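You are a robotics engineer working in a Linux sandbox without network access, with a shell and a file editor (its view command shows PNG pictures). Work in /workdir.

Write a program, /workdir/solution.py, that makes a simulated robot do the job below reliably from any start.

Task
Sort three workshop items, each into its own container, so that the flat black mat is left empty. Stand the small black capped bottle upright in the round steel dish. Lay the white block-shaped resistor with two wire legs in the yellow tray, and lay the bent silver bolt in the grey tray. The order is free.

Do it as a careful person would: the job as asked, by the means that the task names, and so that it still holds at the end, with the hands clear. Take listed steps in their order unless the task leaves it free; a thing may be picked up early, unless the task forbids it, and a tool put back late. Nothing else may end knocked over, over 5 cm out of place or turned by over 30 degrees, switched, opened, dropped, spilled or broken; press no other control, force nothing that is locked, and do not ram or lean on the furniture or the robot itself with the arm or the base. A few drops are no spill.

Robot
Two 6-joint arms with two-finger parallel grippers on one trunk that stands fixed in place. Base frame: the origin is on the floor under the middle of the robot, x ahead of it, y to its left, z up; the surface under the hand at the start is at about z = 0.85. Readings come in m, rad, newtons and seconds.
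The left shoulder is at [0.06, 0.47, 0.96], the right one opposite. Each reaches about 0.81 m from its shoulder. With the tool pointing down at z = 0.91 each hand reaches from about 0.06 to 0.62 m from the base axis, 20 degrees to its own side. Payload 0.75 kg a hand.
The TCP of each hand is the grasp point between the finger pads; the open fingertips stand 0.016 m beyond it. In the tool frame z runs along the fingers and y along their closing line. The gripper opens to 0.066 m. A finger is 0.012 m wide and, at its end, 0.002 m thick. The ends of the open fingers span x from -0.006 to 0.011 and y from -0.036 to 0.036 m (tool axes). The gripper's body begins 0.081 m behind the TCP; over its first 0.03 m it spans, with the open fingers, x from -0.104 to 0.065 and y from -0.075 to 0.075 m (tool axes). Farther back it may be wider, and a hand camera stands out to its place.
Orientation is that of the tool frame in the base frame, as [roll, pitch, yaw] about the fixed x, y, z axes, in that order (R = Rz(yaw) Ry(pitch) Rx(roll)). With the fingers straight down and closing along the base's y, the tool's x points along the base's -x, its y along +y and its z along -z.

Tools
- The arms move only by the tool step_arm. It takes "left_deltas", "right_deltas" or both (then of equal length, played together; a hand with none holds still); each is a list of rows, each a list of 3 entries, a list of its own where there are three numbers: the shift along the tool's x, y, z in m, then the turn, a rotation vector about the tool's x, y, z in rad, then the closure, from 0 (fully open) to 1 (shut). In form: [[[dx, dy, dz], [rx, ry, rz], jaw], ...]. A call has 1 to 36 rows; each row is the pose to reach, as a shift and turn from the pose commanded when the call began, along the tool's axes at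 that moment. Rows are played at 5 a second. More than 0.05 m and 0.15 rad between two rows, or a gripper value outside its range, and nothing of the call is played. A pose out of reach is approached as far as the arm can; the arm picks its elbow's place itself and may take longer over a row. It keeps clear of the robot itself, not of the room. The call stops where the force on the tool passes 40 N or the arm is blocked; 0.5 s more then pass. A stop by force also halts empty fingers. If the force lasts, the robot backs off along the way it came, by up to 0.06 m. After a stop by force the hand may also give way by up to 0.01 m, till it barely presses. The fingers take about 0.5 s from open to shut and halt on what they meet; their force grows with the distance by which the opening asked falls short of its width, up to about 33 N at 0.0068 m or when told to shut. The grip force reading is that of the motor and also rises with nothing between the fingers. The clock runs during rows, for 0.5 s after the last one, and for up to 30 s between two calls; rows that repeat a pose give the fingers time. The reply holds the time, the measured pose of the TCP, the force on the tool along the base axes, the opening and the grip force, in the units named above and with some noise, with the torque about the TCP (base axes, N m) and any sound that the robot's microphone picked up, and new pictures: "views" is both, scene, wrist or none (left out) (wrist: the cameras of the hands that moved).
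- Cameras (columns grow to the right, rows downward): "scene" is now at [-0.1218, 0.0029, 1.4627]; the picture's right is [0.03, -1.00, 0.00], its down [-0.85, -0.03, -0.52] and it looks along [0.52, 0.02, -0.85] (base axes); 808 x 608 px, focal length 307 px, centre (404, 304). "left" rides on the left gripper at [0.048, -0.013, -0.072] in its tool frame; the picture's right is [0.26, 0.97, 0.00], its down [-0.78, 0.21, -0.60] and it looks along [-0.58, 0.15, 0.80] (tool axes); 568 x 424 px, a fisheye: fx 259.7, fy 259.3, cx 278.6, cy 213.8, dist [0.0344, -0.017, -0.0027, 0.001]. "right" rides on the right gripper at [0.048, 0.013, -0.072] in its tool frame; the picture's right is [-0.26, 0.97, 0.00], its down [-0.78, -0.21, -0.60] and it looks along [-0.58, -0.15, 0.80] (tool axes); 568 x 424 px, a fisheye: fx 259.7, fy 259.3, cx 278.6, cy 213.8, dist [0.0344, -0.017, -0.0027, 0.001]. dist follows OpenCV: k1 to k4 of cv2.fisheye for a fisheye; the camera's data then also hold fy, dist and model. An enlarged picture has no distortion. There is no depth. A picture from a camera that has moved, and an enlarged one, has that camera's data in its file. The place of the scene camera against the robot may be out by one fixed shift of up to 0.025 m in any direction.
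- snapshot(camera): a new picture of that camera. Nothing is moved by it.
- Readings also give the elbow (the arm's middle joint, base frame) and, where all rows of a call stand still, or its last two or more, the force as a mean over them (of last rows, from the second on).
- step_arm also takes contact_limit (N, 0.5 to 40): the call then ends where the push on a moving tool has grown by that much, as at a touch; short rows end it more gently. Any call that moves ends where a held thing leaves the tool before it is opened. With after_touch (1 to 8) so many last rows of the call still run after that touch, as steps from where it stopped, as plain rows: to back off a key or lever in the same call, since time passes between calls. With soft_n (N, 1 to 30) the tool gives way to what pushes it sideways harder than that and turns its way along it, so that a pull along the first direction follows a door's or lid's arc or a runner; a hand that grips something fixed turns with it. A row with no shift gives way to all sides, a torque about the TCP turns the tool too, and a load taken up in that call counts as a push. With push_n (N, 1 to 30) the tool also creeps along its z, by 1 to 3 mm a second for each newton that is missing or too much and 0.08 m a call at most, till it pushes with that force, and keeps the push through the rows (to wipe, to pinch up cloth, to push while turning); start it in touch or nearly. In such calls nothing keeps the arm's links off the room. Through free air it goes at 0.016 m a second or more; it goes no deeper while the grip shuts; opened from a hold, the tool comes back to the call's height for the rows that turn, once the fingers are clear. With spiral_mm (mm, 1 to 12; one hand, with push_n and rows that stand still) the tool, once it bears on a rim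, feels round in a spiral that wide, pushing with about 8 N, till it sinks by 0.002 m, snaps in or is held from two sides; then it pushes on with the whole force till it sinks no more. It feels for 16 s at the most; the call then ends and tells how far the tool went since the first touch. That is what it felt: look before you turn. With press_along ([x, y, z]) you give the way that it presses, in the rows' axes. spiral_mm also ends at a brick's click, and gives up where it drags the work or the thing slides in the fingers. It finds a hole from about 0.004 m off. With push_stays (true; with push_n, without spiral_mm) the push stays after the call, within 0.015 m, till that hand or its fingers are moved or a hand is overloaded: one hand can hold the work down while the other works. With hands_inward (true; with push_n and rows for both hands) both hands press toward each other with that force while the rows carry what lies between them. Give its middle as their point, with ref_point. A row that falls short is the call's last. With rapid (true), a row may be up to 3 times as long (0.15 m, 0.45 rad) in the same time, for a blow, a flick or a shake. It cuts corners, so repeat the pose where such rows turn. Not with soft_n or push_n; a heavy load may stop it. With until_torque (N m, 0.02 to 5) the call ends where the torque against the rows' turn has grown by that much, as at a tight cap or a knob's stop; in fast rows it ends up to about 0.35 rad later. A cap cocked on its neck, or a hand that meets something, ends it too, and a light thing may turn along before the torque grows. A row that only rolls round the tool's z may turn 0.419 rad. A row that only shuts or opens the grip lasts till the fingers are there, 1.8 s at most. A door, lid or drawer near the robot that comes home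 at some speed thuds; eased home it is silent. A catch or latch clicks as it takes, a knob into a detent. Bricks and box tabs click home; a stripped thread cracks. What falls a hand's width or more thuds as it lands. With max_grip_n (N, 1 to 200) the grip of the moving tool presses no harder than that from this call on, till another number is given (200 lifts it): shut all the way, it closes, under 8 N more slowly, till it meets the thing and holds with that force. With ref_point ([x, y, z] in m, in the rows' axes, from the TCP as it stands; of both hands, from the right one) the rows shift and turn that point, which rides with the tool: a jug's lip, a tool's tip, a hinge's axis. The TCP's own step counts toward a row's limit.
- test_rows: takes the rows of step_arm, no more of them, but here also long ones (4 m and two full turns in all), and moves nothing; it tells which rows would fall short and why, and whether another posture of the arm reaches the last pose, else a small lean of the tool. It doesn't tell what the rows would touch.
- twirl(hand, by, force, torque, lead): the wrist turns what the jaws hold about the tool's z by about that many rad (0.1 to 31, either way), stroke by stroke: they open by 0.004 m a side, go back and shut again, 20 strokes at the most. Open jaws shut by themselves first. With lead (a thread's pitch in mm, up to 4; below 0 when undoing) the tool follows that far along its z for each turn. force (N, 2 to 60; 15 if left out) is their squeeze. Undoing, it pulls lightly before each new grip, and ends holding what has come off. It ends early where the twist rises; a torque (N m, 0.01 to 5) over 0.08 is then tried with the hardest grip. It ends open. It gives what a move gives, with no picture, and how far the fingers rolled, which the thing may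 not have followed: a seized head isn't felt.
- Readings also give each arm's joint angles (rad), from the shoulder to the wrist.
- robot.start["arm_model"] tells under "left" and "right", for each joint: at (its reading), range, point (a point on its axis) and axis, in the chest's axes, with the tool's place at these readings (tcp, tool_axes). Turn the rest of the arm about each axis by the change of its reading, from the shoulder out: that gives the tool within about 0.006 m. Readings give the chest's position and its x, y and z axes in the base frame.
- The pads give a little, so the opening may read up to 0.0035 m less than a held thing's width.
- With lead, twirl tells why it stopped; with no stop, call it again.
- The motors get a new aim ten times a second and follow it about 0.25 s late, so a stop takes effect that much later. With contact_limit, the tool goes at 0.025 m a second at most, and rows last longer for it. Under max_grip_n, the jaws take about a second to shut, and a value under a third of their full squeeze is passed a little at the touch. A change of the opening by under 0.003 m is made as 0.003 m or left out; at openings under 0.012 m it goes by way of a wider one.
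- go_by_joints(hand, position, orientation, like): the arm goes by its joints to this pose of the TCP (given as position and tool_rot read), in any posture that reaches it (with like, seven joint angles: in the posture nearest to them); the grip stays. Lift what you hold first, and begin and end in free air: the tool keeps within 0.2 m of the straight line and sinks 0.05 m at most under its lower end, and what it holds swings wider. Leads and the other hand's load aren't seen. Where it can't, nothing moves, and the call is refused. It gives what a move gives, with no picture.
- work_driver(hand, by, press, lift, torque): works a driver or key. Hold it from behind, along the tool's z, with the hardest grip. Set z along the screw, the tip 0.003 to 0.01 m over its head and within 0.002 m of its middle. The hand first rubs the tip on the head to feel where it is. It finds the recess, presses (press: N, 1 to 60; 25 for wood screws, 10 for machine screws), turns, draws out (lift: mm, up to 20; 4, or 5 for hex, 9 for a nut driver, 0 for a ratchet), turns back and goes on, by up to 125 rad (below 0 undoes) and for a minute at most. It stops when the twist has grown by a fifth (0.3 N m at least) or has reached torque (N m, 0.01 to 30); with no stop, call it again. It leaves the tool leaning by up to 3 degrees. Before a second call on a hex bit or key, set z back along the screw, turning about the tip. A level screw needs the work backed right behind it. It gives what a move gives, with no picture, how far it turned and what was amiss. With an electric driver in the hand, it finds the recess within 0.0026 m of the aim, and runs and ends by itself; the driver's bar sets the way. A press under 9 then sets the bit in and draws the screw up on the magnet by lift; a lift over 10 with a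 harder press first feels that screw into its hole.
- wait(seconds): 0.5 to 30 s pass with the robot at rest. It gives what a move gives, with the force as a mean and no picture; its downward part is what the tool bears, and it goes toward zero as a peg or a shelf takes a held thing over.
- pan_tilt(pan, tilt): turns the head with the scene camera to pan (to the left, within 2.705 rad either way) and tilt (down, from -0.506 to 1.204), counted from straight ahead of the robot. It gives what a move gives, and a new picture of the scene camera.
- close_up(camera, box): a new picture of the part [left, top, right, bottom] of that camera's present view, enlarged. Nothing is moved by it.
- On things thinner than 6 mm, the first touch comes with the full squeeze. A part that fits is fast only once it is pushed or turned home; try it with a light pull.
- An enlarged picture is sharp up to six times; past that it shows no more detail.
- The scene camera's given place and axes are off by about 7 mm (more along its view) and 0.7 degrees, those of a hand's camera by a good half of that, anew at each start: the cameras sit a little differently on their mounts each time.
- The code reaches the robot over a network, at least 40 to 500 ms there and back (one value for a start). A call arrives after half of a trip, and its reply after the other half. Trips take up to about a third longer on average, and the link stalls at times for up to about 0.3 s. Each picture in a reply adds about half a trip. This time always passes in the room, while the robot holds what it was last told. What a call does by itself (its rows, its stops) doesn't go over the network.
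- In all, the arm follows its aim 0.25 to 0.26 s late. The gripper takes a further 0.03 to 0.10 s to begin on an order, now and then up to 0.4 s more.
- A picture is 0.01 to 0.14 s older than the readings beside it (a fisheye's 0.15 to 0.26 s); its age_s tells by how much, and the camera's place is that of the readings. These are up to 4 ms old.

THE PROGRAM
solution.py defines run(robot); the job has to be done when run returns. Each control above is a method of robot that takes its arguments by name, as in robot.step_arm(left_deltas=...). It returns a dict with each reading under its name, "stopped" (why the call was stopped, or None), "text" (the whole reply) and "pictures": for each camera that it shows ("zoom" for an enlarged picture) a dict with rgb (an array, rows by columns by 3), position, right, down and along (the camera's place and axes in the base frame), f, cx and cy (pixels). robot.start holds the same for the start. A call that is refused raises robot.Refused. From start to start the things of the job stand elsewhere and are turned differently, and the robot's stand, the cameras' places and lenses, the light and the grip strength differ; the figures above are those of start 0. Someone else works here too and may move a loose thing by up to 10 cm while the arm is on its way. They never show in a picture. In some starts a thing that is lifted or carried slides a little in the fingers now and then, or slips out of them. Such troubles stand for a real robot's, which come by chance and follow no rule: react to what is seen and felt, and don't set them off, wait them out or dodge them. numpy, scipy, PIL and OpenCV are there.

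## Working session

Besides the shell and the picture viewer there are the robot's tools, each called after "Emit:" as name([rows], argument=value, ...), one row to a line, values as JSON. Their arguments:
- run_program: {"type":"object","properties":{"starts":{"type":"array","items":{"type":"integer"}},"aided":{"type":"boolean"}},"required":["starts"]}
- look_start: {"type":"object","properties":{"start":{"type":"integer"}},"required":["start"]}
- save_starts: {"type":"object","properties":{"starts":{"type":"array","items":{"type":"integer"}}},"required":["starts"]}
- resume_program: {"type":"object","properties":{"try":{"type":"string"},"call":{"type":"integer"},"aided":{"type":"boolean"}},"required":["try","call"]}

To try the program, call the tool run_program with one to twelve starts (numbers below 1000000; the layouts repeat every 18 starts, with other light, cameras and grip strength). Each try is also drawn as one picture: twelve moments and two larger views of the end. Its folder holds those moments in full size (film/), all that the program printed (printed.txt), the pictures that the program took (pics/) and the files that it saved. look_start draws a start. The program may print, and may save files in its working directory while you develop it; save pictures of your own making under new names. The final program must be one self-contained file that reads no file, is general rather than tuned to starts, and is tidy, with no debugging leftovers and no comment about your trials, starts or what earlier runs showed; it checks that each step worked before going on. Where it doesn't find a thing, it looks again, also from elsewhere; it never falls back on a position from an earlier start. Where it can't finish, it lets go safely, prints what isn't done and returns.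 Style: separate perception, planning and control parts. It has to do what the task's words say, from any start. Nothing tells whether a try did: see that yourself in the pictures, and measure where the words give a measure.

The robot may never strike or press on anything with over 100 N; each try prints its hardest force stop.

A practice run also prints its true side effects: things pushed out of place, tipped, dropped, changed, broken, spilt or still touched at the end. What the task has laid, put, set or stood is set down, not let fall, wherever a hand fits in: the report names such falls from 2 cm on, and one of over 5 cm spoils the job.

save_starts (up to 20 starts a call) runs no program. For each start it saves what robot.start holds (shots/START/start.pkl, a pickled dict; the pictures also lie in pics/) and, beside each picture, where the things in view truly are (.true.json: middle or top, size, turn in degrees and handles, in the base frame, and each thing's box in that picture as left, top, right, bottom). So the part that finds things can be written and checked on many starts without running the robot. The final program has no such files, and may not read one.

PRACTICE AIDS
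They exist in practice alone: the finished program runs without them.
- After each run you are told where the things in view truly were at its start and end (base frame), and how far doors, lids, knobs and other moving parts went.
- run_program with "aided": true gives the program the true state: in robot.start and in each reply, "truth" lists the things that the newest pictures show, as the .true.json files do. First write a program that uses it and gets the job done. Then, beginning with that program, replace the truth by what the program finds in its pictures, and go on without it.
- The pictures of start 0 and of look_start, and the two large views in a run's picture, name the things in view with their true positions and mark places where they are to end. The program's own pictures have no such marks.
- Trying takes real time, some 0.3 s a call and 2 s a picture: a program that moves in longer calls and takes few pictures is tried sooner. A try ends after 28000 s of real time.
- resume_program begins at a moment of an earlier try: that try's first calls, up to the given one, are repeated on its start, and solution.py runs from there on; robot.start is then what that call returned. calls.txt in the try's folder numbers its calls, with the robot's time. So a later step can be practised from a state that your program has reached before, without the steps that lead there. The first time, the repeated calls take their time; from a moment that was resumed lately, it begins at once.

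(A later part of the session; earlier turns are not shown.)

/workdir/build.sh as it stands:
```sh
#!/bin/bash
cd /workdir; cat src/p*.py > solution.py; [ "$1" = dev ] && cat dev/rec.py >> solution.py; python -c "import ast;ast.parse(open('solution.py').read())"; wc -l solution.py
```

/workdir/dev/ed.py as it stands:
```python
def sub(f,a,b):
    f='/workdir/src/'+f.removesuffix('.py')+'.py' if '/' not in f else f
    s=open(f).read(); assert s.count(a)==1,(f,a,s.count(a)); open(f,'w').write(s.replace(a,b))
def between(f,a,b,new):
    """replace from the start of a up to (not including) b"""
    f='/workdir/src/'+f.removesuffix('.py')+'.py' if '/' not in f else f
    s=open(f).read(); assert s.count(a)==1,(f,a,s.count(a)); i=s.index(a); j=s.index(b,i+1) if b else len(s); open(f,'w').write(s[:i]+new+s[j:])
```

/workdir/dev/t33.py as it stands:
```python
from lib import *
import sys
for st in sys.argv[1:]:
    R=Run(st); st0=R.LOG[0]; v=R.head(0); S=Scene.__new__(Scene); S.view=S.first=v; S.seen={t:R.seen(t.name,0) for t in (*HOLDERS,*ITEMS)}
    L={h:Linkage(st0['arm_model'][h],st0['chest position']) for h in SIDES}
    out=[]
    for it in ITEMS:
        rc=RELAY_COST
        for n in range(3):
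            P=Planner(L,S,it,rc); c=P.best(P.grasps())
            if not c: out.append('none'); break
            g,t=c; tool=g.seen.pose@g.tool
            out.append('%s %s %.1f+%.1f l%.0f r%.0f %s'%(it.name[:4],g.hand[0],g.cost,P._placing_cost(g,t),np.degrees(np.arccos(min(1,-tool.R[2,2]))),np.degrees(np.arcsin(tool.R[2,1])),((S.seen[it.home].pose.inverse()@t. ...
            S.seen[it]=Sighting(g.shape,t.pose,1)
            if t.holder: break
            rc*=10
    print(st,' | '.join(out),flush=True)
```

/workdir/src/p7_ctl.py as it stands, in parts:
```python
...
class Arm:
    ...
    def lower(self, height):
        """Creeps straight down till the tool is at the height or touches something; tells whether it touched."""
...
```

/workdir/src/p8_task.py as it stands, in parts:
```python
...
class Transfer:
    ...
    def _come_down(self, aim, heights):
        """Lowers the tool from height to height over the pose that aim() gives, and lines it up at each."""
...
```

```bash
cd /workdir/dev; cat > e21.py <<'EOF'
from ed import *
between('p8_task',"        self._come_down(aim, [height for","        if arm.lower(goal.p[2] + grasp",'''        low = grasp.headroom - 0.003
        self._come_down(aim, (depth + 0.006, low) if depth > low else (low,))
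''')
EOF
python e21.py && cd .. && ./build.sh dev && cd dev && time python t33.py 58 59 60 61 62 63 64 65 66 67 68 69 52 53 54 55 56 57
```

```text
1621 solution.py
58 bott l 1.0+0.8 l30 r0 [0. 0.] | bolt r 0.2+0.0 l6 r0 [0. 0.] | resi r 0.2+0.8 l6 r0 [ 3. -3.]
59 bott l 0.0+0.0 l0 r0 [0. 0.] | bolt l 0.1+0.4 l12 r0 [0. 0.] | resi l 1.4+1.8 l30 r-5 [ 3. -3.]
60 bott l 1.5+1.1 l36 r0 [0. 0.] | bolt r 0.7+0.0 l5 r5 [0. 0.] | resi r 0.1+0.8 l6 r0 [ 0. -3.]
61 bott l 0.0+0.0 l0 r0 [0. 0.] | bolt l 0.0+0.0 l0 r0 [0. 0.] | resi l 0.1+1.1 l12 r0 [ 3. -3.]
62 bott l 0.0+0.0 l0 r0 [0. 0.] | bolt l 0.0+0.3 l6 r0 [0. 3.] | resi l 0.0+3.0 l0 r0 RELAY | resi r 0.0+0.4 l6 r0 [-3. -3.]
63 bott l 0.1+0.1 l12 r0 [0. 0.] | bolt r 0.5+0.1 l12 r0 [0. 0.] | resi l 0.0+4.1 l6 r0 RELAY | resi r 0.0+1.0 l0 r0 [ 3. -3.]
64 bott l 0.3+0.3 l18 r0 [0. 0.] | bolt r 0.0+0.0 l0 r0 [0. 0.] | resi r 0.0+1.1 l0 r0 [ 3. -3.]
65 bott l 0.7+0.3 l18 r0 [0. 0.] | bolt r 0.0+0.0 l0 r0 [0. 0.] | resi r 0.0+0.8 l0 r0 [3. 0.]
66 bott l 0.3+0.3 l18 r0 [0. 0.] | bolt r 0.0+0.0 l0 r0 [0. 0.] | resi r 0.0+0.5 l0 r0 [-3. -0.]
67 bott l 0.3+0.3 l18 r0 [0. 0.] | bolt r 0.8+0.0 l6 r0 [0. 0.] | resi r 0.3+0.9 l18 r0 [ 3. -3.]
68 bott l 0.9+0.5 l24 r0 [0. 0.] | bolt r 1.3+0.3 l18 r0 [0. 0.] | resi r 0.1+0.6 l12 r0 [3. 0.]
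69 bott l 1.1+0.8 l30 r0 [0. 0.] | bolt r 0.8+0.0 l6 r0 [0. 0.] | resi r 0.1+0.9 l12 r0 [ 0. -3.]
52 bott l 0.8+0.8 l30 r0 [0. 0.] | bolt r 0.1+0.0 l0 r0 [0. 0.] | resi r 0.2+0.6 l6 r0 [-3. -3.]
53 bott l 0.3+0.3 l18 r0 [0. 0.] | bolt r 0.0+0.0 l0 r0 [0. 0.] | resi r 0.0+0.5 l0 r0 [-6.  0.]
54 bott l 0.0+0.0 l0 r0 [0. 0.] | bolt l 1.1+0.3 l18 r0 [0. 0.] | resi l 1.2+1.7 l24 r5 [-3. -3.]
55 bott l 0.2+0.1 l12 r0 [0. 0.] | bolt r 0.1+0.0 l0 r0 [0. 0.] | resi r 0.0+0.6 l0 r0 [-3. -3.]
56 bott l 0.9+0.5 l24 r0 [0. 0.] | bolt r 0.0+0.0 l0 r0 [0. 0.] | resi r 0.2+0.6 l0 r0 [-3. -3.]
57 bott l 0.0+0.0 l6 r0 [0. 0.] | bolt r 0.8+0.5 l24 r0 [0. 0.] | resi r 2.2+1.7 l36 r-5 [6. 0.]
real	0m33.864s
user	0m35.407s
sys	0m0.640s
```

Emit:
run_program(starts=[70,71,72,73,74,75,76,77,78,79,80,81], aided=true)

```text
start 70: the program ran to its end; ended at 233 s after 119 calls; force stops 0; side effects: none; picture: runs/012_start70/film.png
truly, at the start (base frame, m): flux bottle middle [0.45, -0.02, 0.887], turned -90.0 degrees; dish top [0.411, 0.232, 0.864], turned -88.0 degrees; power resistor middle [0.383, -0.029, 0.863], turned 0.0 degrees; parts tray top [0.46, -0.23, 0.852], turned -90.0 degrees; bent bolt middle [0.4, -0.085, 0.863], turned -90.0 degrees; scrap tray top [0.348, -0.342, 0.852], turned -178.0 degrees; scrap tray middle [0.348, -0.342, 0.86], turned -178.0 degrees; brass standoff middle [0.444, -0.254, 0.854], turned -70.0 degrees; capacitor middle [0.447, -0.202, 0.857], turned -98.0 degrees; parts tray middle [0.46, -0.23, 0.86], turned -90.0 degrees; control knob middle [0.475, -0.258, 0.86], turned -90.0 degrees; capacitor middle [0.475, -0.2, 0.857], turned -85.0 degrees; flux bottle cap middle [0.45, -0.02, 0.911], turned -90.0 degrees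; desoldering braid middle [0.561, -0.278, 0.854], turned 25.0 degrees; new carbon filter middle [0.41, -0.05, 0.854], turned -90.0 degrees; steel parts dish middle [0.411, 0.232, 0.871], turned -88.0 degrees
truly, at the end (base frame, m): flux bottle middle [0.402, 0.235, 0.892], turned -75.0 degrees; dish top [0.411, 0.232, 0.864], turned -88.0 degrees; power resistor middle [0.46, -0.233, 0.856], turned 85.0 degrees; parts tray top [0.46, -0.23, 0.852], turned -90.0 degrees; bent bolt middle [0.343, -0.346, 0.856], turned -90.0 degrees; scrap tray top [0.348, -0.342, 0.852], turned -178.0 degrees; scrap tray middle [0.348, -0.342, 0.86], turned -178.0 degrees; case lid middle [0.415, 0.68, 0.853], turned -78.0 degrees; board brush middle [0.416, -0.69, 0.858], turned -10.0 degrees; brass wool middle [0.538, -0.585, 0.871], slid to -0.0 (shut 0.0, open 0.012); flux bottle cap middle [0.402, 0.235, 0.916], turned -75.0 degrees; brass wool pot middle [0.538, -0.585, 0.865], turned -90.0 degrees; probe lead middle [0.587, 0.495, 0.863]; steel parts dish middle [0.411, 0.232, 0.871], turned -88.0 degrees; spliced wire middle [0.52, -0.721, 0.852], turned -82.0 degrees; solder dispenser middle [0.606, -0.455, 0.858], turned 10.0 degrees
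truly, parts that move: brass wool slides from 0 (shut) to 12 (open) mm: -0 at the start, -0 to -0 on the way, -0 at the end; ribbon cable turns from 0 (shut) to 40 (open) degrees: -0 at the start, -0 to -0 on the way, -0 at the end; ribbon cable turns from 0 (shut) to 40 (open) degrees: 0 at the start, 0 to 0 on the way, 0 at the end; wire loom turns from 0 (shut) to 40 (open) degrees: 0 at the start, 0 to 0 on the way, 0 at the end; wire loom turns from 0 (shut) to 40 (open) degrees: 0 at the start, 0 to 0 on the way, 0 at the end; output board turns from 0 (shut) to 40 (open) degrees: 0 at the start, 0 to 0 on the way, 0 at the end; wire loom turns from 0 (shut) to 40 (open) degrees: 0 at the start, 0 to 0 on the way, 0 at the end; wire loom turns from 0 (shut) to 40 (open) degrees: -0 at the start, -0 to -0 on the way, -0 at the end
Done: all three items are in their containers.

start 71: the program ran to its end; ended at 199 s after 117 calls; force stops 0; side effects: none; picture: runs/012_start71/film.png
truly, at the start (base frame, m): flux bottle middle [0.4, -0.02, 0.887], turned -90.0 degrees; dish top [0.299, 0.215, 0.864], turned -34.0 degrees; power resistor middle [0.325, -0.025, 0.863], turned -90.0 degrees; parts tray top [0.396, -0.311, 0.852], turned -168.0 degrees; bent bolt middle [0.35, -0.085, 0.863], turned -90.0 degrees; scrap tray top [0.235, -0.331, 0.852], turned 167.0 degrees; flux bottle cap middle [0.4, -0.02, 0.911], turned -90.0 degrees; control knob middle [0.372, -0.332, 0.86], turned -168.0 degrees; parts tray middle [0.396, -0.311, 0.86], turned -168.0 degrees; brass standoff middle [0.369, -0.301, 0.854], turned -148.0 degrees; capacitor middle [0.429, -0.32, 0.857], turned -163.0 degrees; capacitor middle [0.421, -0.293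, 0.857], turned -176.0 degrees; new carbon filter middle [0.36, -0.05, 0.854], turned -90.0 degrees; scrap tray middle [0.235, -0.331, 0.86], turned 167.0 degrees; desoldering braid middle [0.511, -0.278, 0.854], turned 25.0 degrees; lamp board middle [0.515, -0.38, 0.859], turned -86.0 degrees
truly, at the end (base frame, m): flux bottle middle [0.296, 0.221, 0.892], turned -84.0 degrees; dish top [0.299, 0.215, 0.864], turned -34.0 degrees; power resistor middle [0.394, -0.312, 0.856], turned -168.0 degrees; parts tray top [0.396, -0.311, 0.852], turned -168.0 degrees; bent bolt middle [0.237, -0.326, 0.856], turned 75.0 degrees; scrap tray top [0.235, -0.331, 0.852], turned 167.0 degrees; scrap tray middle [0.235, -0.331, 0.86], turned 167.0 degrees; case lid middle [0.365, 0.68, 0.853], turned -78.0 degrees; control knob middle [0.372, -0.332, 0.86], turned -168.0 degrees; board brush middle [0.366, -0.69, 0.858], turned -10.0 degrees; brass wool middle [0.488, -0.585, 0.871], slid to -0.0 (shut 0.0, open 0.012); brass wool pot middle [0.488, -0.585, 0.865], turned -90.0 degrees; brass standoff middle [0.369, -0.301, 0.854], turned -148.0 degrees; parts tray middle [0.396, -0.311, 0.86], turned -168.0 degrees; capacitor middle [0.429, -0.32, 0.857], turned -163.0 degrees; flux bottle cap middle [0.296, 0.221, 0.916], turned -84.0 degrees
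truly, parts that move: brass wool slides from 0 (shut) to 12 (open) mm: -0 at the start, -0 to -0 on the way, -0 at the end; ribbon cable turns from 0 (shut) to 40 (open) degrees: -0 at the start, -0 to -0 on the way, -0 at the end; ribbon cable turns from 0 (shut) to 40 (open) degrees: -0 at the start, -0 to -0 on the way, -0 at the end; wire loom turns from 0 (shut) to 40 (open) degrees: -0 at the start, -0 to -0 on the way, -0 at the end; wire loom turns from 0 (shut) to 40 (open) degrees: 0 at the start, 0 to 0 on the way, 0 at the end; mode dial turns from 0 (shut) to 270 (open) degrees: 0 at the start, 0 to 0 on the way, 0 at the end; output board turns from 0 (shut) to 40 (open) degrees: 0 at the start, 0 to 0 on the way, 0 at the end; ribbon cable turns from 0 (shut) to 40 (open) degrees: 0 at the start, 0 to 0 on the way, 0 at the end
Done: all three items are in their containers.

start 72: the program ran to its end; ended at 244 s after 137 calls; force stops 0; side effects: none; picture: runs/012_start72/film.png
truly, at the start (base frame, m): flux bottle middle [0.4, 0.18, 0.887], turned -90.0 degrees; dish top [0.361, 0.398, 0.864], turned -83.0 degrees; power resistor middle [0.325, 0.175, 0.863], turned -90.0 degrees; parts tray top [0.414, -0.067, 0.852], turned -87.0 degrees; bent bolt middle [0.388, 0.115, 0.863], turned 81.0 degrees; scrap tray top [0.273, -0.112, 0.852], turned -31.0 degrees; steel parts dish middle [0.361, 0.398, 0.871], turned -83.0 degrees; scrap tray middle [0.273, -0.112, 0.86], turned -31.0 degrees; flux bottle cap middle [0.4, 0.18, 0.911], turned -90.0 degrees; capacitor middle [0.4, -0.04, 0.857], turned -95.0 degrees; brass standoff middle [0.399, -0.092, 0.854], turned -67.0 degrees; parts tray middle [0.414, -0.067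, 0.86], turned -87.0 degrees; capacitor middle [0.428, -0.036, 0.857], turned -82.0 degrees; ribbon cable middle [0.469, 0.25, 0.866], turned to -0.0 degrees (shut 0.0, open 40.0); control knob middle [0.43, -0.094, 0.86], turned -87.0 degrees; ribbon cable middle [0.51, 0.212, 0.911], turned to -0.0 degrees (shut 0.0, open 40.0)
truly, at the end (base frame, m): flux bottle middle [0.363, 0.398, 0.892], turned -60.0 degrees; dish top [0.361, 0.398, 0.864], turned -83.0 degrees; power resistor middle [0.414, -0.07, 0.856], turned -87.0 degrees; parts tray top [0.414, -0.067, 0.852], turned -87.0 degrees; bent bolt middle [0.276, -0.111, 0.856], turned 57.0 degrees; scrap tray top [0.273, -0.112, 0.852], turned -31.0 degrees; flux bottle cap middle [0.363, 0.398, 0.916], turned -60.0 degrees; board brush middle [0.366, -0.49, 0.858], turned -10.0 degrees; steel parts dish middle [0.361, 0.398, 0.871], turned -83.0 degrees; spliced wire middle [0.47, -0.521, 0.852], turned -82.0 degrees; battery middle [0.492, 0.442, 0.857], turned 7.0 degrees; battery middle [0.488, 0.412, 0.857], turned -10.0 degrees; used carbon filter middle [0.566, -0.61, 0.954], turned -90.0 degrees; brass wool middle [0.488, -0.385, 0.871], slid to -0.0 (shut 0.0, open 0.012); probe lead middle [0.537, 0.545, 0.863]; brass wool pot middle [0.488, -0.385, 0.865], turned -90.0 degrees
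truly, parts that move: ribbon cable turns from 0 (shut) to 40 (open) degrees: -0 at the start, -0 to -0 on the way, -0 at the end; ribbon cable turns from 0 (shut) to 40 (open) degrees: -0 at the start, -0 to -0 on the way, -0 at the end; brass wool slides from 0 (shut) to 12 (open) mm: -0 at the start, -0 to -0 on the way, -0 at the end; fume fan switch turns from -12 (shut) to 12 (open) degrees: -12 at the start, -12 to -12 on the way, -12 at the end; ribbon cable turns from 0 (shut) to 40 (open) degrees: -0 at the start, -0 to -0 on the way, -0 at the end; wire loom turns from 0 (shut) to 40 (open) degrees: 0 at the start, 0 to 0 on the way, 0 at the end; output board turns from 0 (shut) to 40 (open) degrees: 0 at the start, 0 to 0 on the way, 0 at the end; wire loom turns from 0 (shut) to 40 (open) degrees: -0 at the start, -0 to -0 on the way, -0 at the end
Done: all three items are in their containers.

start 73: the program ran to its end; ended at 199 s after 115 calls; force stops 0; side effects: none; picture: runs/012_start73/film.png
truly, at the start (base frame, m): flux bottle middle [0.4, 0.03, 0.887], turned -90.0 degrees; dish top [0.338, 0.227, 0.864], turned -79.0 degrees; power resistor middle [0.309, -0.025, 0.863], turned 78.0 degrees; parts tray top [0.397, -0.223, 0.852], turned -103.0 degrees; bent bolt middle [0.384, -0.03, 0.863], turned 109.0 degrees; scrap tray top [0.294, -0.272, 0.852], turned 92.0 degrees; flux bottle cap middle [0.4, 0.03, 0.911], turned -90.0 degrees; steel parts dish middle [0.338, 0.227, 0.871], turned -79.0 degrees; new carbon filter middle [0.36, 0.0, 0.854], turned -90.0 degrees; ribbon cable middle [0.469, 0.1, 0.866], turned to -0.0 degrees (shut 0.0, open 40.0); scrap tray middle [0.294, -0.272, 0.86], turned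 92.0 degrees; ribbon cable middle [0.51, 0.062, 0.911], turned to -0.0 degrees (shut 0.0, open 40.0); capacitor middle [0.391, -0.193, 0.857], turned -111.0 degrees; brass standoff middle [0.376, -0.243, 0.854], turned -83.0 degrees; parts tray middle [0.397, -0.223, 0.86], turned -103.0 degrees; control knob middle [0.405, -0.254, 0.86], turned -103.0 degrees
truly, at the end (base frame, m): flux bottle middle [0.339, 0.229, 0.892], turned -74.0 degrees; dish top [0.338, 0.227, 0.864], turned -79.0 degrees; power resistor middle [0.4, -0.226, 0.856], turned 77.0 degrees; parts tray top [0.397, -0.223, 0.852], turned -103.0 degrees; bent bolt middle [0.298, -0.272, 0.856], turned 0.0 degrees; scrap tray top [0.294, -0.272, 0.852], turned 92.0 degrees; board brush middle [0.366, -0.64, 0.858], turned -10.0 degrees; brass wool middle [0.488, -0.535, 0.871], slid to -0.0 (shut 0.0, open 0.012); brass wool pot middle [0.488, -0.535, 0.865], turned -90.0 degrees; case lid middle [0.365, 0.73, 0.853], turned -78.0 degrees; scrap tray middle [0.294, -0.272, 0.86], turned 92.0 degrees; flux bottle cap middle [0.339, 0.229, 0.916], turned -74.0 degrees; probe lead middle [0.537, 0.545, 0.863]; spliced wire middle [0.47, -0.671, 0.852], turned -82.0 degrees; probe lead middle [0.537, 0.395, 0.863]; control knob middle [0.405, -0.254, 0.86], turned -103.0 degrees
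truly, parts that move: ribbon cable turns from 0 (shut) to 40 (open) degrees: -0 at the start, -0 to -0 on the way, -0 at the end; ribbon cable turns from 0 (shut) to 40 (open) degrees: -0 at the start, -0 to -0 on the way, -0 at the end; brass wool slides from 0 (shut) to 12 (open) mm: -0 at the start, -0 to -0 on the way, -0 at the end; ribbon cable turns from 0 (shut) to 40 (open) degrees: -0 at the start, -0 to -0 on the way, -0 at the end; output board turns from 0 (shut) to 40 (open) degrees: 0 at the start, 0 to 0 on the way, 0 at the end; wire loom turns from 0 (shut) to 40 (open) degrees: 0 at the start, 0 to 0 on the way, 0 at the end; wire loom turns from 0 (shut) to 40 (open) degrees: 0 at the start, 0 to 0 on the way, 0 at the end; wire loom turns from 0 (shut) to 40 (open) degrees: 0 at the start, 0 to 0 on the way, 0 at the end
Done: all three items are in their containers.

start 74: the program ran to its end; ended at 183 s after 119 calls; force stops 0; side effects: none; picture: runs/012_start74/film.png
truly, at the start (base frame, m): flux bottle middle [0.45, -0.02, 0.887], turned -90.0 degrees; dish top [0.36, 0.136, 0.864], turned 40.0 degrees; power resistor middle [0.387, -0.034, 0.863], turned 164.0 degrees; parts tray top [0.348, -0.193, 0.852], turned -104.0 degrees; bent bolt middle [0.4, -0.085, 0.863], turned -90.0 degrees; scrap tray top [0.35, -0.324, 0.852], turned -60.0 degrees; case lid middle [0.415, 0.68, 0.853], turned -78.0 degrees; control knob middle [0.356, -0.224, 0.86], turned -104.0 degrees; brass standoff middle [0.327, -0.213, 0.854], turned -84.0 degrees; parts tray middle [0.348, -0.193, 0.86], turned -104.0 degrees; capacitor middle [0.37, -0.167, 0.857], turned -99.0 degrees; capacitor middle [0.342, -0.163, 0.857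], turned -112.0 degrees; scrap tray middle [0.35, -0.324, 0.86], turned -60.0 degrees; flux bottle cap middle [0.45, -0.02, 0.911], turned -90.0 degrees; new carbon filter middle [0.41, -0.05, 0.854], turned -90.0 degrees; desoldering braid middle [0.561, -0.278, 0.854], turned 25.0 degrees
truly, at the end (base frame, m): flux bottle middle [0.359, 0.139, 0.892], turned -75.0 degrees; dish top [0.36, 0.136, 0.864], turned 40.0 degrees; power resistor middle [0.351, -0.196, 0.856], turned -104.0 degrees; parts tray top [0.348, -0.193, 0.852], turned -104.0 degrees; bent bolt middle [0.354, -0.324, 0.856], turned 28.0 degrees; scrap tray top [0.35, -0.324, 0.852], turned -60.0 degrees; scrap tray middle [0.35, -0.324, 0.86], turned -60.0 degrees; case lid middle [0.415, 0.68, 0.853], turned -78.0 degrees; board brush middle [0.416, -0.69, 0.858], turned -10.0 degrees; brass wool middle [0.538, -0.585, 0.871], slid to -0.0 (shut 0.0, open 0.012); brass wool pot middle [0.538, -0.585, 0.865], turned -90.0 degrees; control knob middle [0.356, -0.224, 0.86], turned -104.0 degrees; brass standoff middle [0.327, -0.213, 0.854], turned -84.0 degrees; lamp board middle [0.565, -0.38, 0.859], turned -86.0 degrees; parts tray middle [0.348, -0.193, 0.86], turned -104.0 degrees; solder dispenser middle [0.606, -0.455, 0.858], turned 10.0 degrees
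truly, parts that move: brass wool slides from 0 (shut) to 12 (open) mm: -0 at the start, -0 to -0 on the way, -0 at the end; ribbon cable turns from 0 (shut) to 40 (open) degrees: -0 at the start, -0 to -0 on the way, -0 at the end; wire loom turns from 0 (shut) to 40 (open) degrees: 0 at the start, 0 to 0 on the way, -0 at the end; output board turns from 0 (shut) to 40 (open) degrees: 0 at the start, 0 to 0 on the way, 0 at the end; ribbon cable turns from 0 (shut) to 40 (open) degrees: -0 at the start, -0 to -0 on the way, -0 at the end; ribbon cable turns from 0 (shut) to 40 (open) degrees: -0 at the start, -0 to -0 on the way, -0 at the end; mode dial turns from 0 (shut) to 270 (open) degrees: 0 at the start, 0 to 0 on the way, 0 at the end; wire loom turns from 0 (shut) to 40 (open) degrees: -0 at the start, -0 to -0 on the way, -0 at the end
Done: all three items are in their containers.

start 75: the program ran to its end; ended at 224 s after 140 calls; force stops 0; side effects: none; picture: runs/012_start75/film.png
truly, at the start (base frame, m): flux bottle middle [0.45, 0.13, 0.887], turned -90.0 degrees; dish top [0.391, 0.34, 0.864], turned 92.0 degrees; power resistor middle [0.367, 0.135, 0.863], turned -81.0 degrees; parts tray top [0.459, -0.018, 0.852], turned 7.0 degrees; bent bolt middle [0.4, 0.065, 0.863], turned -90.0 degrees; scrap tray top [0.329, -0.09, 0.852], turned -25.0 degrees; scrap tray middle [0.329, -0.09, 0.86], turned -25.0 degrees; flux bottle cap middle [0.45, 0.13, 0.911], turned -90.0 degrees; capacitor middle [0.427, -0.006, 0.857], turned 12.0 degrees; capacitor middle [0.433, -0.034, 0.857], turned -1.0 degrees; parts tray middle [0.459, -0.018, 0.86], turned 7.0 degrees; new carbon filter middle [0.41, 0.1, 0.854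], turned -90.0 degrees; control knob middle [0.485, 0.0, 0.86], turned 7.0 degrees; steel parts dish middle [0.391, 0.34, 0.871], turned 92.0 degrees; ribbon cable middle [0.519, 0.2, 0.866], turned to -0.0 degrees (shut 0.0, open 40.0); ribbon cable middle [0.56, 0.162, 0.911], turned to -0.0 degrees (shut 0.0, open 40.0)
truly, at the end (base frame, m): flux bottle middle [0.392, 0.34, 0.892], turned -44.0 degrees; dish top [0.391, 0.34, 0.864], turned 92.0 degrees; power resistor middle [0.462, -0.018, 0.856], turned -173.0 degrees; parts tray top [0.459, -0.018, 0.852], turned 7.0 degrees; bent bolt middle [0.324, -0.09, 0.856], turned -117.0 degrees; scrap tray top [0.329, -0.09, 0.852], turned -25.0 degrees; flux bottle cap middle [0.392, 0.34, 0.916], turned -44.0 degrees; board brush middle [0.416, -0.54, 0.858], turned -10.0 degrees; steel parts dish middle [0.391, 0.34, 0.871], turned 92.0 degrees; spliced wire middle [0.52, -0.571, 0.852], turned -82.0 degrees; brass wool middle [0.538, -0.435, 0.871], slid to -0.0 (shut 0.0, open 0.012); brass wool pot middle [0.538, -0.435, 0.865], turned -90.0 degrees; battery middle [0.542, 0.392, 0.857], turned 7.0 degrees; probe lead middle [0.587, 0.495, 0.863]; battery middle [0.538, 0.362, 0.857], turned -10.0 degrees; used carbon filter middle [0.616, -0.66, 0.954], turned -90.0 degrees
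truly, parts that move: ribbon cable turns from 0 (shut) to 40 (open) degrees: -0 at the start, -0 to -0 on the way, -0 at the end; ribbon cable turns from 0 (shut) to 40 (open) degrees: -0 at the start, -0 to -0 on the way, -0 at the end; output board turns from 0 (shut) to 40 (open) degrees: 0 at the start, 0 to 0 on the way, 0 at the end; brass wool slides from 0 (shut) to 12 (open) mm: -0 at the start, -0 to -0 on the way, -0 at the end; ribbon cable turns from 0 (shut) to 40 (open) degrees: -0 at the start, -0 to -0 on the way, -0 at the end; ribbon cable turns from 0 (shut) to 40 (open) degrees: 0 at the start, 0 to 0 on the way, 0 at the end; wire loom turns from 0 (shut) to 40 (open) degrees: 0 at the start, 0 to 0 on the way, 0 at the end; wire loom turns from 0 (shut) to 40 (open) degrees: -0 at the start, -0 to -0 on the way, -0 at the end
Done: all three items are in their containers.

start 76: the program ran to its end; ended at 208 s after 118 calls; force stops 0; side effects: none; picture: runs/012_start76/film.png
truly, at the start (base frame, m): flux bottle middle [0.5, -0.02, 0.887], turned -90.0 degrees; dish top [0.427, 0.204, 0.864], turned -87.0 degrees; power resistor middle [0.425, -0.025, 0.863], turned -90.0 degrees; parts tray top [0.502, -0.242, 0.852], turned 82.0 degrees; bent bolt middle [0.45, -0.085, 0.863], turned -90.0 degrees; scrap tray top [0.39, -0.306, 0.852], turned -62.0 degrees; scrap tray middle [0.39, -0.306, 0.86], turned -62.0 degrees; flux bottle cap middle [0.5, -0.02, 0.911], turned -90.0 degrees; steel parts dish middle [0.427, 0.204, 0.871], turned -87.0 degrees; control knob middle [0.491, -0.212, 0.86], turned 82.0 degrees; capacitor middle [0.483, -0.27, 0.857], turned 87.0 degrees; parts tray middle [0.502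, -0.242, 0.86], turned 82.0 degrees; new carbon filter middle [0.46, -0.05, 0.854], turned -90.0 degrees; capacitor middle [0.511, -0.272, 0.857], turned 74.0 degrees; ribbon cable middle [0.569, 0.05, 0.866], turned to -0.0 degrees (shut 0.0, open 40.0); ribbon cable middle [0.61, 0.012, 0.911], turned to -0.0 degrees (shut 0.0, open 40.0)
truly, at the end (base frame, m): flux bottle middle [0.428, 0.205, 0.892], turned -75.0 degrees; dish top [0.427, 0.204, 0.864], turned -87.0 degrees; power resistor middle [0.502, -0.243, 0.856], turned 82.0 degrees; parts tray top [0.502, -0.242, 0.852], turned 82.0 degrees; bent bolt middle [0.388, -0.308, 0.856], turned -153.0 degrees; scrap tray top [0.39, -0.306, 0.852], turned -62.0 degrees; scrap tray middle [0.39, -0.306, 0.86], turned -62.0 degrees; case lid middle [0.465, 0.68, 0.853], turned -78.0 degrees; board brush middle [0.466, -0.69, 0.858], turned -10.0 degrees; flux bottle cap middle [0.428, 0.205, 0.916], turned -75.0 degrees; brass wool middle [0.588, -0.585, 0.871], slid to -0.0 (shut 0.0, open 0.012); brass wool pot middle [0.588, -0.585, 0.865], turned -90.0 degrees; capacitor middle [0.482, -0.27, 0.857], turned 87.0 degrees; steel parts dish middle [0.427, 0.204, 0.871], turned -87.0 degrees; capacitor middle [0.51, -0.272, 0.857], turned 75.0 degrees; parts tray middle [0.502, -0.242, 0.86], turned 82.0 degrees
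truly, parts that move: ribbon cable turns from 0 (shut) to 40 (open) degrees: -0 at the start, -0 to -0 on the way, -0 at the end; ribbon cable turns from 0 (shut) to 40 (open) degrees: -0 at the start, -0 to -0 on the way, -0 at the end; output board turns from 0 (shut) to 40 (open) degrees: 0 at the start, 0 to 0 on the way, 0 at the end; brass wool slides from 0 (shut) to 12 (open) mm: -0 at the start, -0 to -0 on the way, -0 at the end; ribbon cable turns from 0 (shut) to 40 (open) degrees: -0 at the start, -0 to -0 on the way, -0 at the end; wire loom turns from 0 (shut) to 40 (open) degrees: -0 at the start, -0 to -0 on the way, -0 at the end; wire loom turns from 0 (shut) to 40 (open) degrees: 0 at the start, 0 to 0 on the way, 0 at the end; mode dial turns from 0 (shut) to 270 (open) degrees: 0 at the start, 0 to 0 on the way, 0 at the end
Done: all three items are in their containers.

start 77: the program ran to its end; ended at 248 s after 118 calls; force stops 0; side effects: none; picture: runs/012_start77/film.png
truly, at the start (base frame, m): flux bottle middle [0.4, 0.08, 0.887], turned -90.0 degrees; dish top [0.311, 0.338, 0.864], turned 88.0 degrees; power resistor middle [0.312, 0.078, 0.863], turned -33.0 degrees; parts tray top [0.434, -0.072, 0.852], turned 173.0 degrees; bent bolt middle [0.35, 0.015, 0.863], turned -90.0 degrees; scrap tray top [0.287, -0.092, 0.852], turned 102.0 degrees; flux bottle cap middle [0.4, 0.08, 0.911], turned -90.0 degrees; scrap tray middle [0.287, -0.092, 0.86], turned 102.0 degrees; control knob middle [0.404, -0.084, 0.86], turned 173.0 degrees; new carbon filter middle [0.36, 0.05, 0.854], turned -90.0 degrees; brass standoff middle [0.412, -0.054, 0.854], turned -167.0 degrees; ribbon cable middle [0.469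, 0.15, 0.866], turned to -0.0 degrees (shut 0.0, open 40.0); parts tray middle [0.434, -0.072, 0.86], turned 173.0 degrees; ribbon cable middle [0.51, 0.112, 0.911], turned to -0.0 degrees (shut 0.0, open 40.0); steel parts dish middle [0.311, 0.338, 0.871], turned 88.0 degrees; capacitor middle [0.462, -0.091, 0.857], turned 178.0 degrees
truly, at the end (base frame, m): flux bottle middle [0.31, 0.341, 0.892], turned -73.0 degrees; dish top [0.311, 0.338, 0.864], turned 88.0 degrees; power resistor middle [0.438, -0.072, 0.856], turned -11.0 degrees; parts tray top [0.434, -0.072, 0.852], turned 173.0 degrees; bent bolt middle [0.287, -0.093, 0.856], turned -171.0 degrees; scrap tray top [0.287, -0.092, 0.852], turned 102.0 degrees; flux bottle cap middle [0.31, 0.341, 0.916], turned -73.0 degrees; board brush middle [0.366, -0.59, 0.858], turned -10.0 degrees; steel parts dish middle [0.311, 0.338, 0.871], turned 88.0 degrees; brass wool middle [0.488, -0.485, 0.871], slid to -0.0 (shut 0.0, open 0.012); brass wool pot middle [0.488, -0.485, 0.865], turned -90.0 degrees; spliced wire middle [0.47, -0.621, 0.852], turned -82.0 degrees; probe lead middle [0.537, 0.445, 0.863]; battery middle [0.492, 0.342, 0.857], turned 7.0 degrees; used carbon filter middle [0.566, -0.71, 0.954], turned -90.0 degrees; probe lead middle [0.537, 0.595, 0.863]
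truly, parts that move: ribbon cable turns from 0 (shut) to 40 (open) degrees: -0 at the start, -0 to -0 on the way, -0 at the end; ribbon cable turns from 0 (shut) to 40 (open) degrees: -0 at the start, -0 to -0 on the way, -0 at the end; brass wool slides from 0 (shut) to 12 (open) mm: -0 at the start, -0 to -0 on the way, -0 at the end; ribbon cable turns from 0 (shut) to 40 (open) degrees: 0 at the start, 0 to 0 on the way, 0 at the end; ribbon cable turns from 0 (shut) to 40 (open) degrees: -0 at the start, -0 to -0 on the way, -0 at the end; wire loom turns from 0 (shut) to 40 (open) degrees: 0 at the start, 0 to 0 on the way, 0 at the end; wire loom turns from 0 (shut) to 40 (open) degrees: 0 at the start, 0 to 0 on the way, 0 at the end; output board turns from 0 (shut) to 40 (open) degrees: 0 at the start, 0 to 0 on the way, 0 at the end
Done: all three items are in their containers.

start 78: the program ran to its end; ended at 280 s after 120 calls; force stops 0; side effects: flux bottle tipped; flux bottle was dropped, not set down; picture: runs/012_start78/film.png
truly, at the start (base frame, m): flux bottle middle [0.5, -0.02, 0.887], turned -90.0 degrees; dish top [0.438, 0.215, 0.864], turned 158.0 degrees; power resistor middle [0.397, -0.017, 0.863], turned 100.0 degrees; parts tray top [0.51, -0.23, 0.852], turned -90.0 degrees; bent bolt middle [0.45, -0.085, 0.863], turned -90.0 degrees; scrap tray top [0.403, -0.301, 0.852], turned -15.0 degrees; scrap tray middle [0.403, -0.301, 0.86], turned -15.0 degrees; flux bottle cap middle [0.5, -0.02, 0.911], turned -90.0 degrees; capacitor middle [0.497, -0.202, 0.857], turned -98.0 degrees; new carbon filter middle [0.46, -0.05, 0.854], turned -90.0 degrees; parts tray middle [0.51, -0.23, 0.86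], turned -90.0 degrees; capacitor middle [0.525, -0.2, 0.857], turned -85.0 degrees; steel parts dish middle [0.438, 0.215, 0.871], turned 158.0 degrees; control knob middle [0.525, -0.258, 0.86], turned -90.0 degrees; ribbon cable middle [0.569, 0.05, 0.866], turned to -0.0 degrees (shut 0.0, open 40.0); ribbon cable middle [0.61, 0.012, 0.911], turned to -0.0 degrees (shut 0.0, open 40.0)
truly, at the end (base frame, m): flux bottle middle [0.51, 0.135, 0.868], turned -50.0 degrees; dish top [0.438, 0.215, 0.864], turned 158.0 degrees; power resistor middle [0.514, -0.229, 0.856], turned 90.0 degrees; parts tray top [0.51, -0.23, 0.852], turned -90.0 degrees; bent bolt middle [0.401, -0.306, 0.856], turned -109.0 degrees; scrap tray top [0.403, -0.301, 0.852], turned -15.0 degrees; scrap tray middle [0.403, -0.301, 0.86], turned -15.0 degrees; case lid middle [0.465, 0.68, 0.853], turned -78.0 degrees; board brush middle [0.466, -0.69, 0.858], turned -10.0 degrees; brass wool middle [0.588, -0.585, 0.871], slid to -0.0 (shut 0.0, open 0.012); brass wool pot middle [0.588, -0.585, 0.865], turned -90.0 degrees; brass standoff middle [0.494, -0.254, 0.854], turned -70.0 degrees; control knob middle [0.525, -0.258, 0.86], turned -90.0 degrees; parts tray middle [0.51, -0.23, 0.86], turned -90.0 degrees; steel parts dish middle [0.438, 0.215, 0.871], turned 158.0 degrees; lamp board middle [0.615, -0.38, 0.859], turned -86.0 degrees
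truly, parts that move: ribbon cable turns from 0 (shut) to 40 (open) degrees: -0 at the start, -0 to -0 on the way, -0 at the end; ribbon cable turns from 0 (shut) to 40 (open) degrees: -0 at the start, -0 to -0 on the way, -0 at the end; ribbon cable turns from 0 (shut) to 40 (open) degrees: -0 at the start, -4.3 to -0 on the way, -4.3 at the end; brass wool slides from 0 (shut) to 12 (open) mm: -0 at the start, -0 to -0 on the way, -0 at the end; wire loom turns from 0 (shut) to 40 (open) degrees: -0 at the start, -0 to -0 on the way, -0 at the end; output board turns from 0 (shut) to 40 (open) degrees: 0 at the start, 0 to 0 on the way, -0 at the end; wire loom turns from 0 (shut) to 40 (open) degrees: -0 at the start, -0 to -0 on the way, -0 at the end; wire loom turns from 0 (shut) to 40 (open) degrees: 0 at the start, 0 to 0 on the way, 0 at the end
Looking again: the bottle is not in the fingers.
Looking again: the bottle is out of reach.
Looking again: the bottle is out of reach.
Looking again: the bottle is out of reach.
Not done: the bottle is not in the steel dish.

start 79: the program ran to its end; ended at 176 s after 115 calls; force stops 0; side effects: none; picture: runs/012_start79/film.png
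truly, at the start (base frame, m): flux bottle middle [0.45, 0.18, 0.887], turned -90.0 degrees; dish top [0.32, 0.4, 0.864], turned 176.0 degrees; power resistor middle [0.354, 0.164, 0.863], turned -63.0 degrees; parts tray top [0.411, 0.012, 0.852], turned 78.0 degrees; bent bolt middle [0.441, 0.116, 0.863], turned -76.0 degrees; scrap tray top [0.29, 0.022, 0.852], turned 158.0 degrees; board brush middle [0.416, -0.49, 0.858], turned -10.0 degrees; spliced wire middle [0.52, -0.521, 0.852], turned -82.0 degrees; brass wool middle [0.538, -0.385, 0.871], slid to -0.0 (shut 0.0, open 0.012); brass wool pot middle [0.538, -0.385, 0.865], turned -90.0 degrees; steel parts dish middle [0.32, 0.4, 0.871], turned 176.0 degrees; used carbon filter middle [0.616, -0.61, 0.954], turned -90.0 degrees; flux bottle cap middle [0.45, 0.18, 0.911], turned -90.0 degrees; fume fan switch middle [0.595, -0.61, 0.866], turned to -12.0 degrees (shut -12.0, open 12.0); fume fan middle [0.638, -0.61, 0.934], turned -90.0 degrees; hot air wand middle [0.696, -0.46, 0.896], turned 0.0 degrees
truly, at the end (base frame, m): flux bottle middle [0.317, 0.4, 0.892], turned -75.0 degrees; dish top [0.32, 0.4, 0.864], turned 176.0 degrees; power resistor middle [0.411, 0.009, 0.856], turned -102.0 degrees; parts tray top [0.411, 0.012, 0.852], turned 78.0 degrees; bent bolt middle [0.285, 0.022, 0.856], turned -114.0 degrees; scrap tray top [0.29, 0.022, 0.852], turned 158.0 degrees; flux bottle cap middle [0.317, 0.4, 0.916], turned -75.0 degrees; steel parts dish middle [0.32, 0.4, 0.871], turned 176.0 degrees; board brush middle [0.416, -0.49, 0.858], turned -10.0 degrees; spliced wire middle [0.52, -0.521, 0.852], turned -82.0 degrees; brass wool middle [0.538, -0.385, 0.871], slid to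 -0.0 (shut 0.0, open 0.012); battery middle [0.542, 0.442, 0.857], turned 7.0 degrees; battery middle [0.538, 0.412, 0.857], turned -10.0 degrees; brass wool pot middle [0.538, -0.385, 0.865], turned -90.0 degrees; used carbon filter middle [0.616, -0.61, 0.954], turned -90.0 degrees; probe lead middle [0.587, 0.545, 0.863]
truly, parts that move: brass wool slides from 0 (shut) to 12 (open) mm: -0 at the start, -0 to -0 on the way, -0 at the end; fume fan switch turns from -12 (shut) to 12 (open) degrees: -12 at the start, -12 to -12 on the way, -12 at the end; ribbon cable turns from 0 (shut) to 40 (open) degrees: -0 at the start, -0 to -0 on the way, -0 at the end; output board turns from 0 (shut) to 40 (open) degrees: 0 at the start, 0 to 0 on the way, 0 at the end; mode dial turns from 0 (shut) to 270 (open) degrees: 0 at the start, 0 to 0 on the way, 0 at the end; wire loom turns from 0 (shut) to 40 (open) degrees: -0 at the start, -0 to -0 on the way, -0 at the end; wire loom turns from 0 (shut) to 40 (open) degrees: 0 at the start, 0 to 0 on the way, 0 at the end; wire loom turns from 0 (shut) to 40 (open) degrees: 0 at the start, 0 to 0 on the way, 0 at the end
Done: all three items are in their containers.

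start 80: the program ran to its end; ended at 263 s after 147 calls; force stops 0; side effects: none; picture: runs/012_start80/film.png
truly, at the start (base frame, m): flux bottle middle [0.4, 0.18, 0.887], turned -90.0 degrees; dish top [0.288, 0.382, 0.864], turned 99.0 degrees; power resistor middle [0.325, 0.175, 0.863], turned -90.0 degrees; parts tray top [0.338, -0.153, 0.852], turned -43.0 degrees; bent bolt middle [0.35, 0.115, 0.863], turned -90.0 degrees; scrap tray top [0.374, -0.01, 0.852], turned -118.0 degrees; scrap tray middle [0.374, -0.01, 0.86], turned -118.0 degrees; capacitor middle [0.327, -0.121, 0.857], turned -38.0 degrees; flux bottle cap middle [0.4, 0.18, 0.911], turned -90.0 degrees; capacitor middle [0.309, -0.143, 0.857], turned -51.0 degrees; parts tray middle [0.338, -0.153, 0.86], turned -43.0 degrees; control knob middle [0.369, -0.161, 0.86], turned -43.0 degrees; brass standoff middle [0.345, -0.181, 0.854], turned -23.0 degrees; new carbon filter middle [0.36, 0.15, 0.854], turned -90.0 degrees; desoldering braid middle [0.511, -0.078, 0.854], turned 25.0 degrees; ribbon cable middle [0.51, 0.212, 0.911], turned to -0.0 degrees (shut 0.0, open 40.0)
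truly, at the end (base frame, m): flux bottle middle [0.295, 0.377, 0.892], turned -76.0 degrees; dish top [0.288, 0.382, 0.864], turned 99.0 degrees; power resistor middle [0.344, -0.153, 0.856], turned -44.0 degrees; parts tray top [0.338, -0.153, 0.852], turned -43.0 degrees; bent bolt middle [0.377, -0.013, 0.856], turned -31.0 degrees; scrap tray top [0.374, -0.01, 0.852], turned -118.0 degrees; flux bottle cap middle [0.295, 0.377, 0.916], turned -76.0 degrees; board brush middle [0.366, -0.49, 0.858], turned -10.0 degrees; steel parts dish middle [0.288, 0.382, 0.871], turned 99.0 degrees; spliced wire middle [0.47, -0.521, 0.852], turned -82.0 degrees; brass wool middle [0.488, -0.385, 0.871], slid to -0.0 (shut 0.0, open 0.012); brass wool pot middle [0.488, -0.385, 0.865], turned -90.0 degrees; used carbon filter middle [0.566, -0.61, 0.954], turned -90.0 degrees; battery middle [0.492, 0.442, 0.857], turned 7.0 degrees; battery middle [0.488, 0.412, 0.857], turned -10.0 degrees; probe lead middle [0.537, 0.545, 0.863]
truly, parts that move: ribbon cable turns from 0 (shut) to 40 (open) degrees: -0 at the start, -0 to -0 on the way, -0 at the end; brass wool slides from 0 (shut) to 12 (open) mm: -0 at the start, -0 to -0 on the way, -0 at the end; fume fan switch turns from -12 (shut) to 12 (open) degrees: -12 at the start, -12 to -12 on the way, -12 at the end; ribbon cable turns from 0 (shut) to 40 (open) degrees: -0 at the start, -0 to -0 on the way, -0 at the end; ribbon cable turns from 0 (shut) to 40 (open) degrees: -0 at the start, -0 to -0 on the way, -0 at the end; wire loom turns from 0 (shut) to 40 (open) degrees: -0 at the start, -0 to -0 on the way, -0 at the end; wire loom turns from 0 (shut) to 40 (open) degrees: 0 at the start, 0 to 0 on the way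, 0 at the end; wire loom turns from 0 (shut) to 40 (open) degrees: 0 at the start, 0 to 0 on the way, 0 at the end
Done: all three items are in their containers.

start 81: the program ran to its end; ended at 241 s after 143 calls; force stops 0; side effects: none; picture: runs/012_start81/film.png
truly, at the start (base frame, m): flux bottle middle [0.45, 0.08, 0.887], turned -90.0 degrees; dish top [0.344, 0.213, 0.864], turned -166.0 degrees; power resistor middle [0.384, 0.087, 0.863], turned 139.0 degrees; parts tray top [0.461, -0.187, 0.852], turned 95.0 degrees; bent bolt middle [0.4, 0.015, 0.863], turned -90.0 degrees; scrap tray top [0.305, -0.232, 0.852], turned -34.0 degrees; scrap tray middle [0.305, -0.232, 0.86], turned -34.0 degrees; flux bottle cap middle [0.45, 0.08, 0.911], turned -90.0 degrees; control knob middle [0.444, -0.16, 0.86], turned 95.0 degrees; steel parts dish middle [0.344, 0.213, 0.871], turned -166.0 degrees; new carbon filter middle [0.41, 0.05, 0.854], turned -90.0 degrees; capacitor middle [0.448, -0.218, 0.857], turned 100.0 degrees; parts tray middle [0.461, -0.187, 0.86], turned 95.0 degrees; capacitor middle [0.476, -0.214, 0.857], turned 87.0 degrees; ribbon cable middle [0.519, 0.15, 0.866], turned to -0.0 degrees (shut 0.0, open 40.0); ribbon cable middle [0.56, 0.112, 0.911], turned to -0.0 degrees (shut 0.0, open 40.0)
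truly, at the end (base frame, m): flux bottle middle [0.338, 0.217, 0.892], turned -89.0 degrees; dish top [0.344, 0.213, 0.864], turned -166.0 degrees; power resistor middle [0.463, -0.181, 0.856], turned 95.0 degrees; parts tray top [0.461, -0.187, 0.852], turned 95.0 degrees; bent bolt middle [0.313, -0.231, 0.856], turned 51.0 degrees; scrap tray top [0.305, -0.232, 0.852], turned -34.0 degrees; board brush middle [0.416, -0.59, 0.858], turned -10.0 degrees; brass wool middle [0.538, -0.485, 0.871], slid to -0.0 (shut 0.0, open 0.012); brass wool pot middle [0.538, -0.485, 0.865], turned -90.0 degrees; scrap tray middle [0.305, -0.232, 0.86], turned -34.0 degrees; spliced wire middle [0.52, -0.622, 0.852], turned -82.0 degrees; case lid middle [0.415, 0.78, 0.853], turned -78.0 degrees; flux bottle cap middle [0.338, 0.217, 0.916], turned -89.0 degrees; probe lead middle [0.587, 0.595, 0.863]; probe lead middle [0.587, 0.445, 0.863]; battery middle [0.542, 0.342, 0.857], turned 7.0 degrees
truly, parts that move: ribbon cable turns from 0 (shut) to 40 (open) degrees: -0 at the start, -0 to -0 on the way, -0 at the end; ribbon cable turns from 0 (shut) to 40 (open) degrees: -0 at the start, -0 to -0 on the way, -0 at the end; output board turns from 0 (shut) to 40 (open) degrees: 0 at the start, 0 to 0 on the way, 0 at the end; brass wool slides from 0 (shut) to 12 (open) mm: -0 at the start, -0 to -0 on the way, -0 at the end; ribbon cable turns from 0 (shut) to 40 (open) degrees: -0 at the start, -0 to -0 on the way, -0 at the end; wire loom turns from 0 (shut) to 40 (open) degrees: 0 at the start, 0 to 0 on the way, 0 at the end; wire loom turns from 0 (shut) to 40 (open) degrees: -0 at the start, -0 to -0 on the way, -0 at the end; wire loom turns from 0 (shut) to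 40 (open) degrees: 0 at the start, 0 to 0 on the way, 0 at the end
Done: all three items are in their containers.
```

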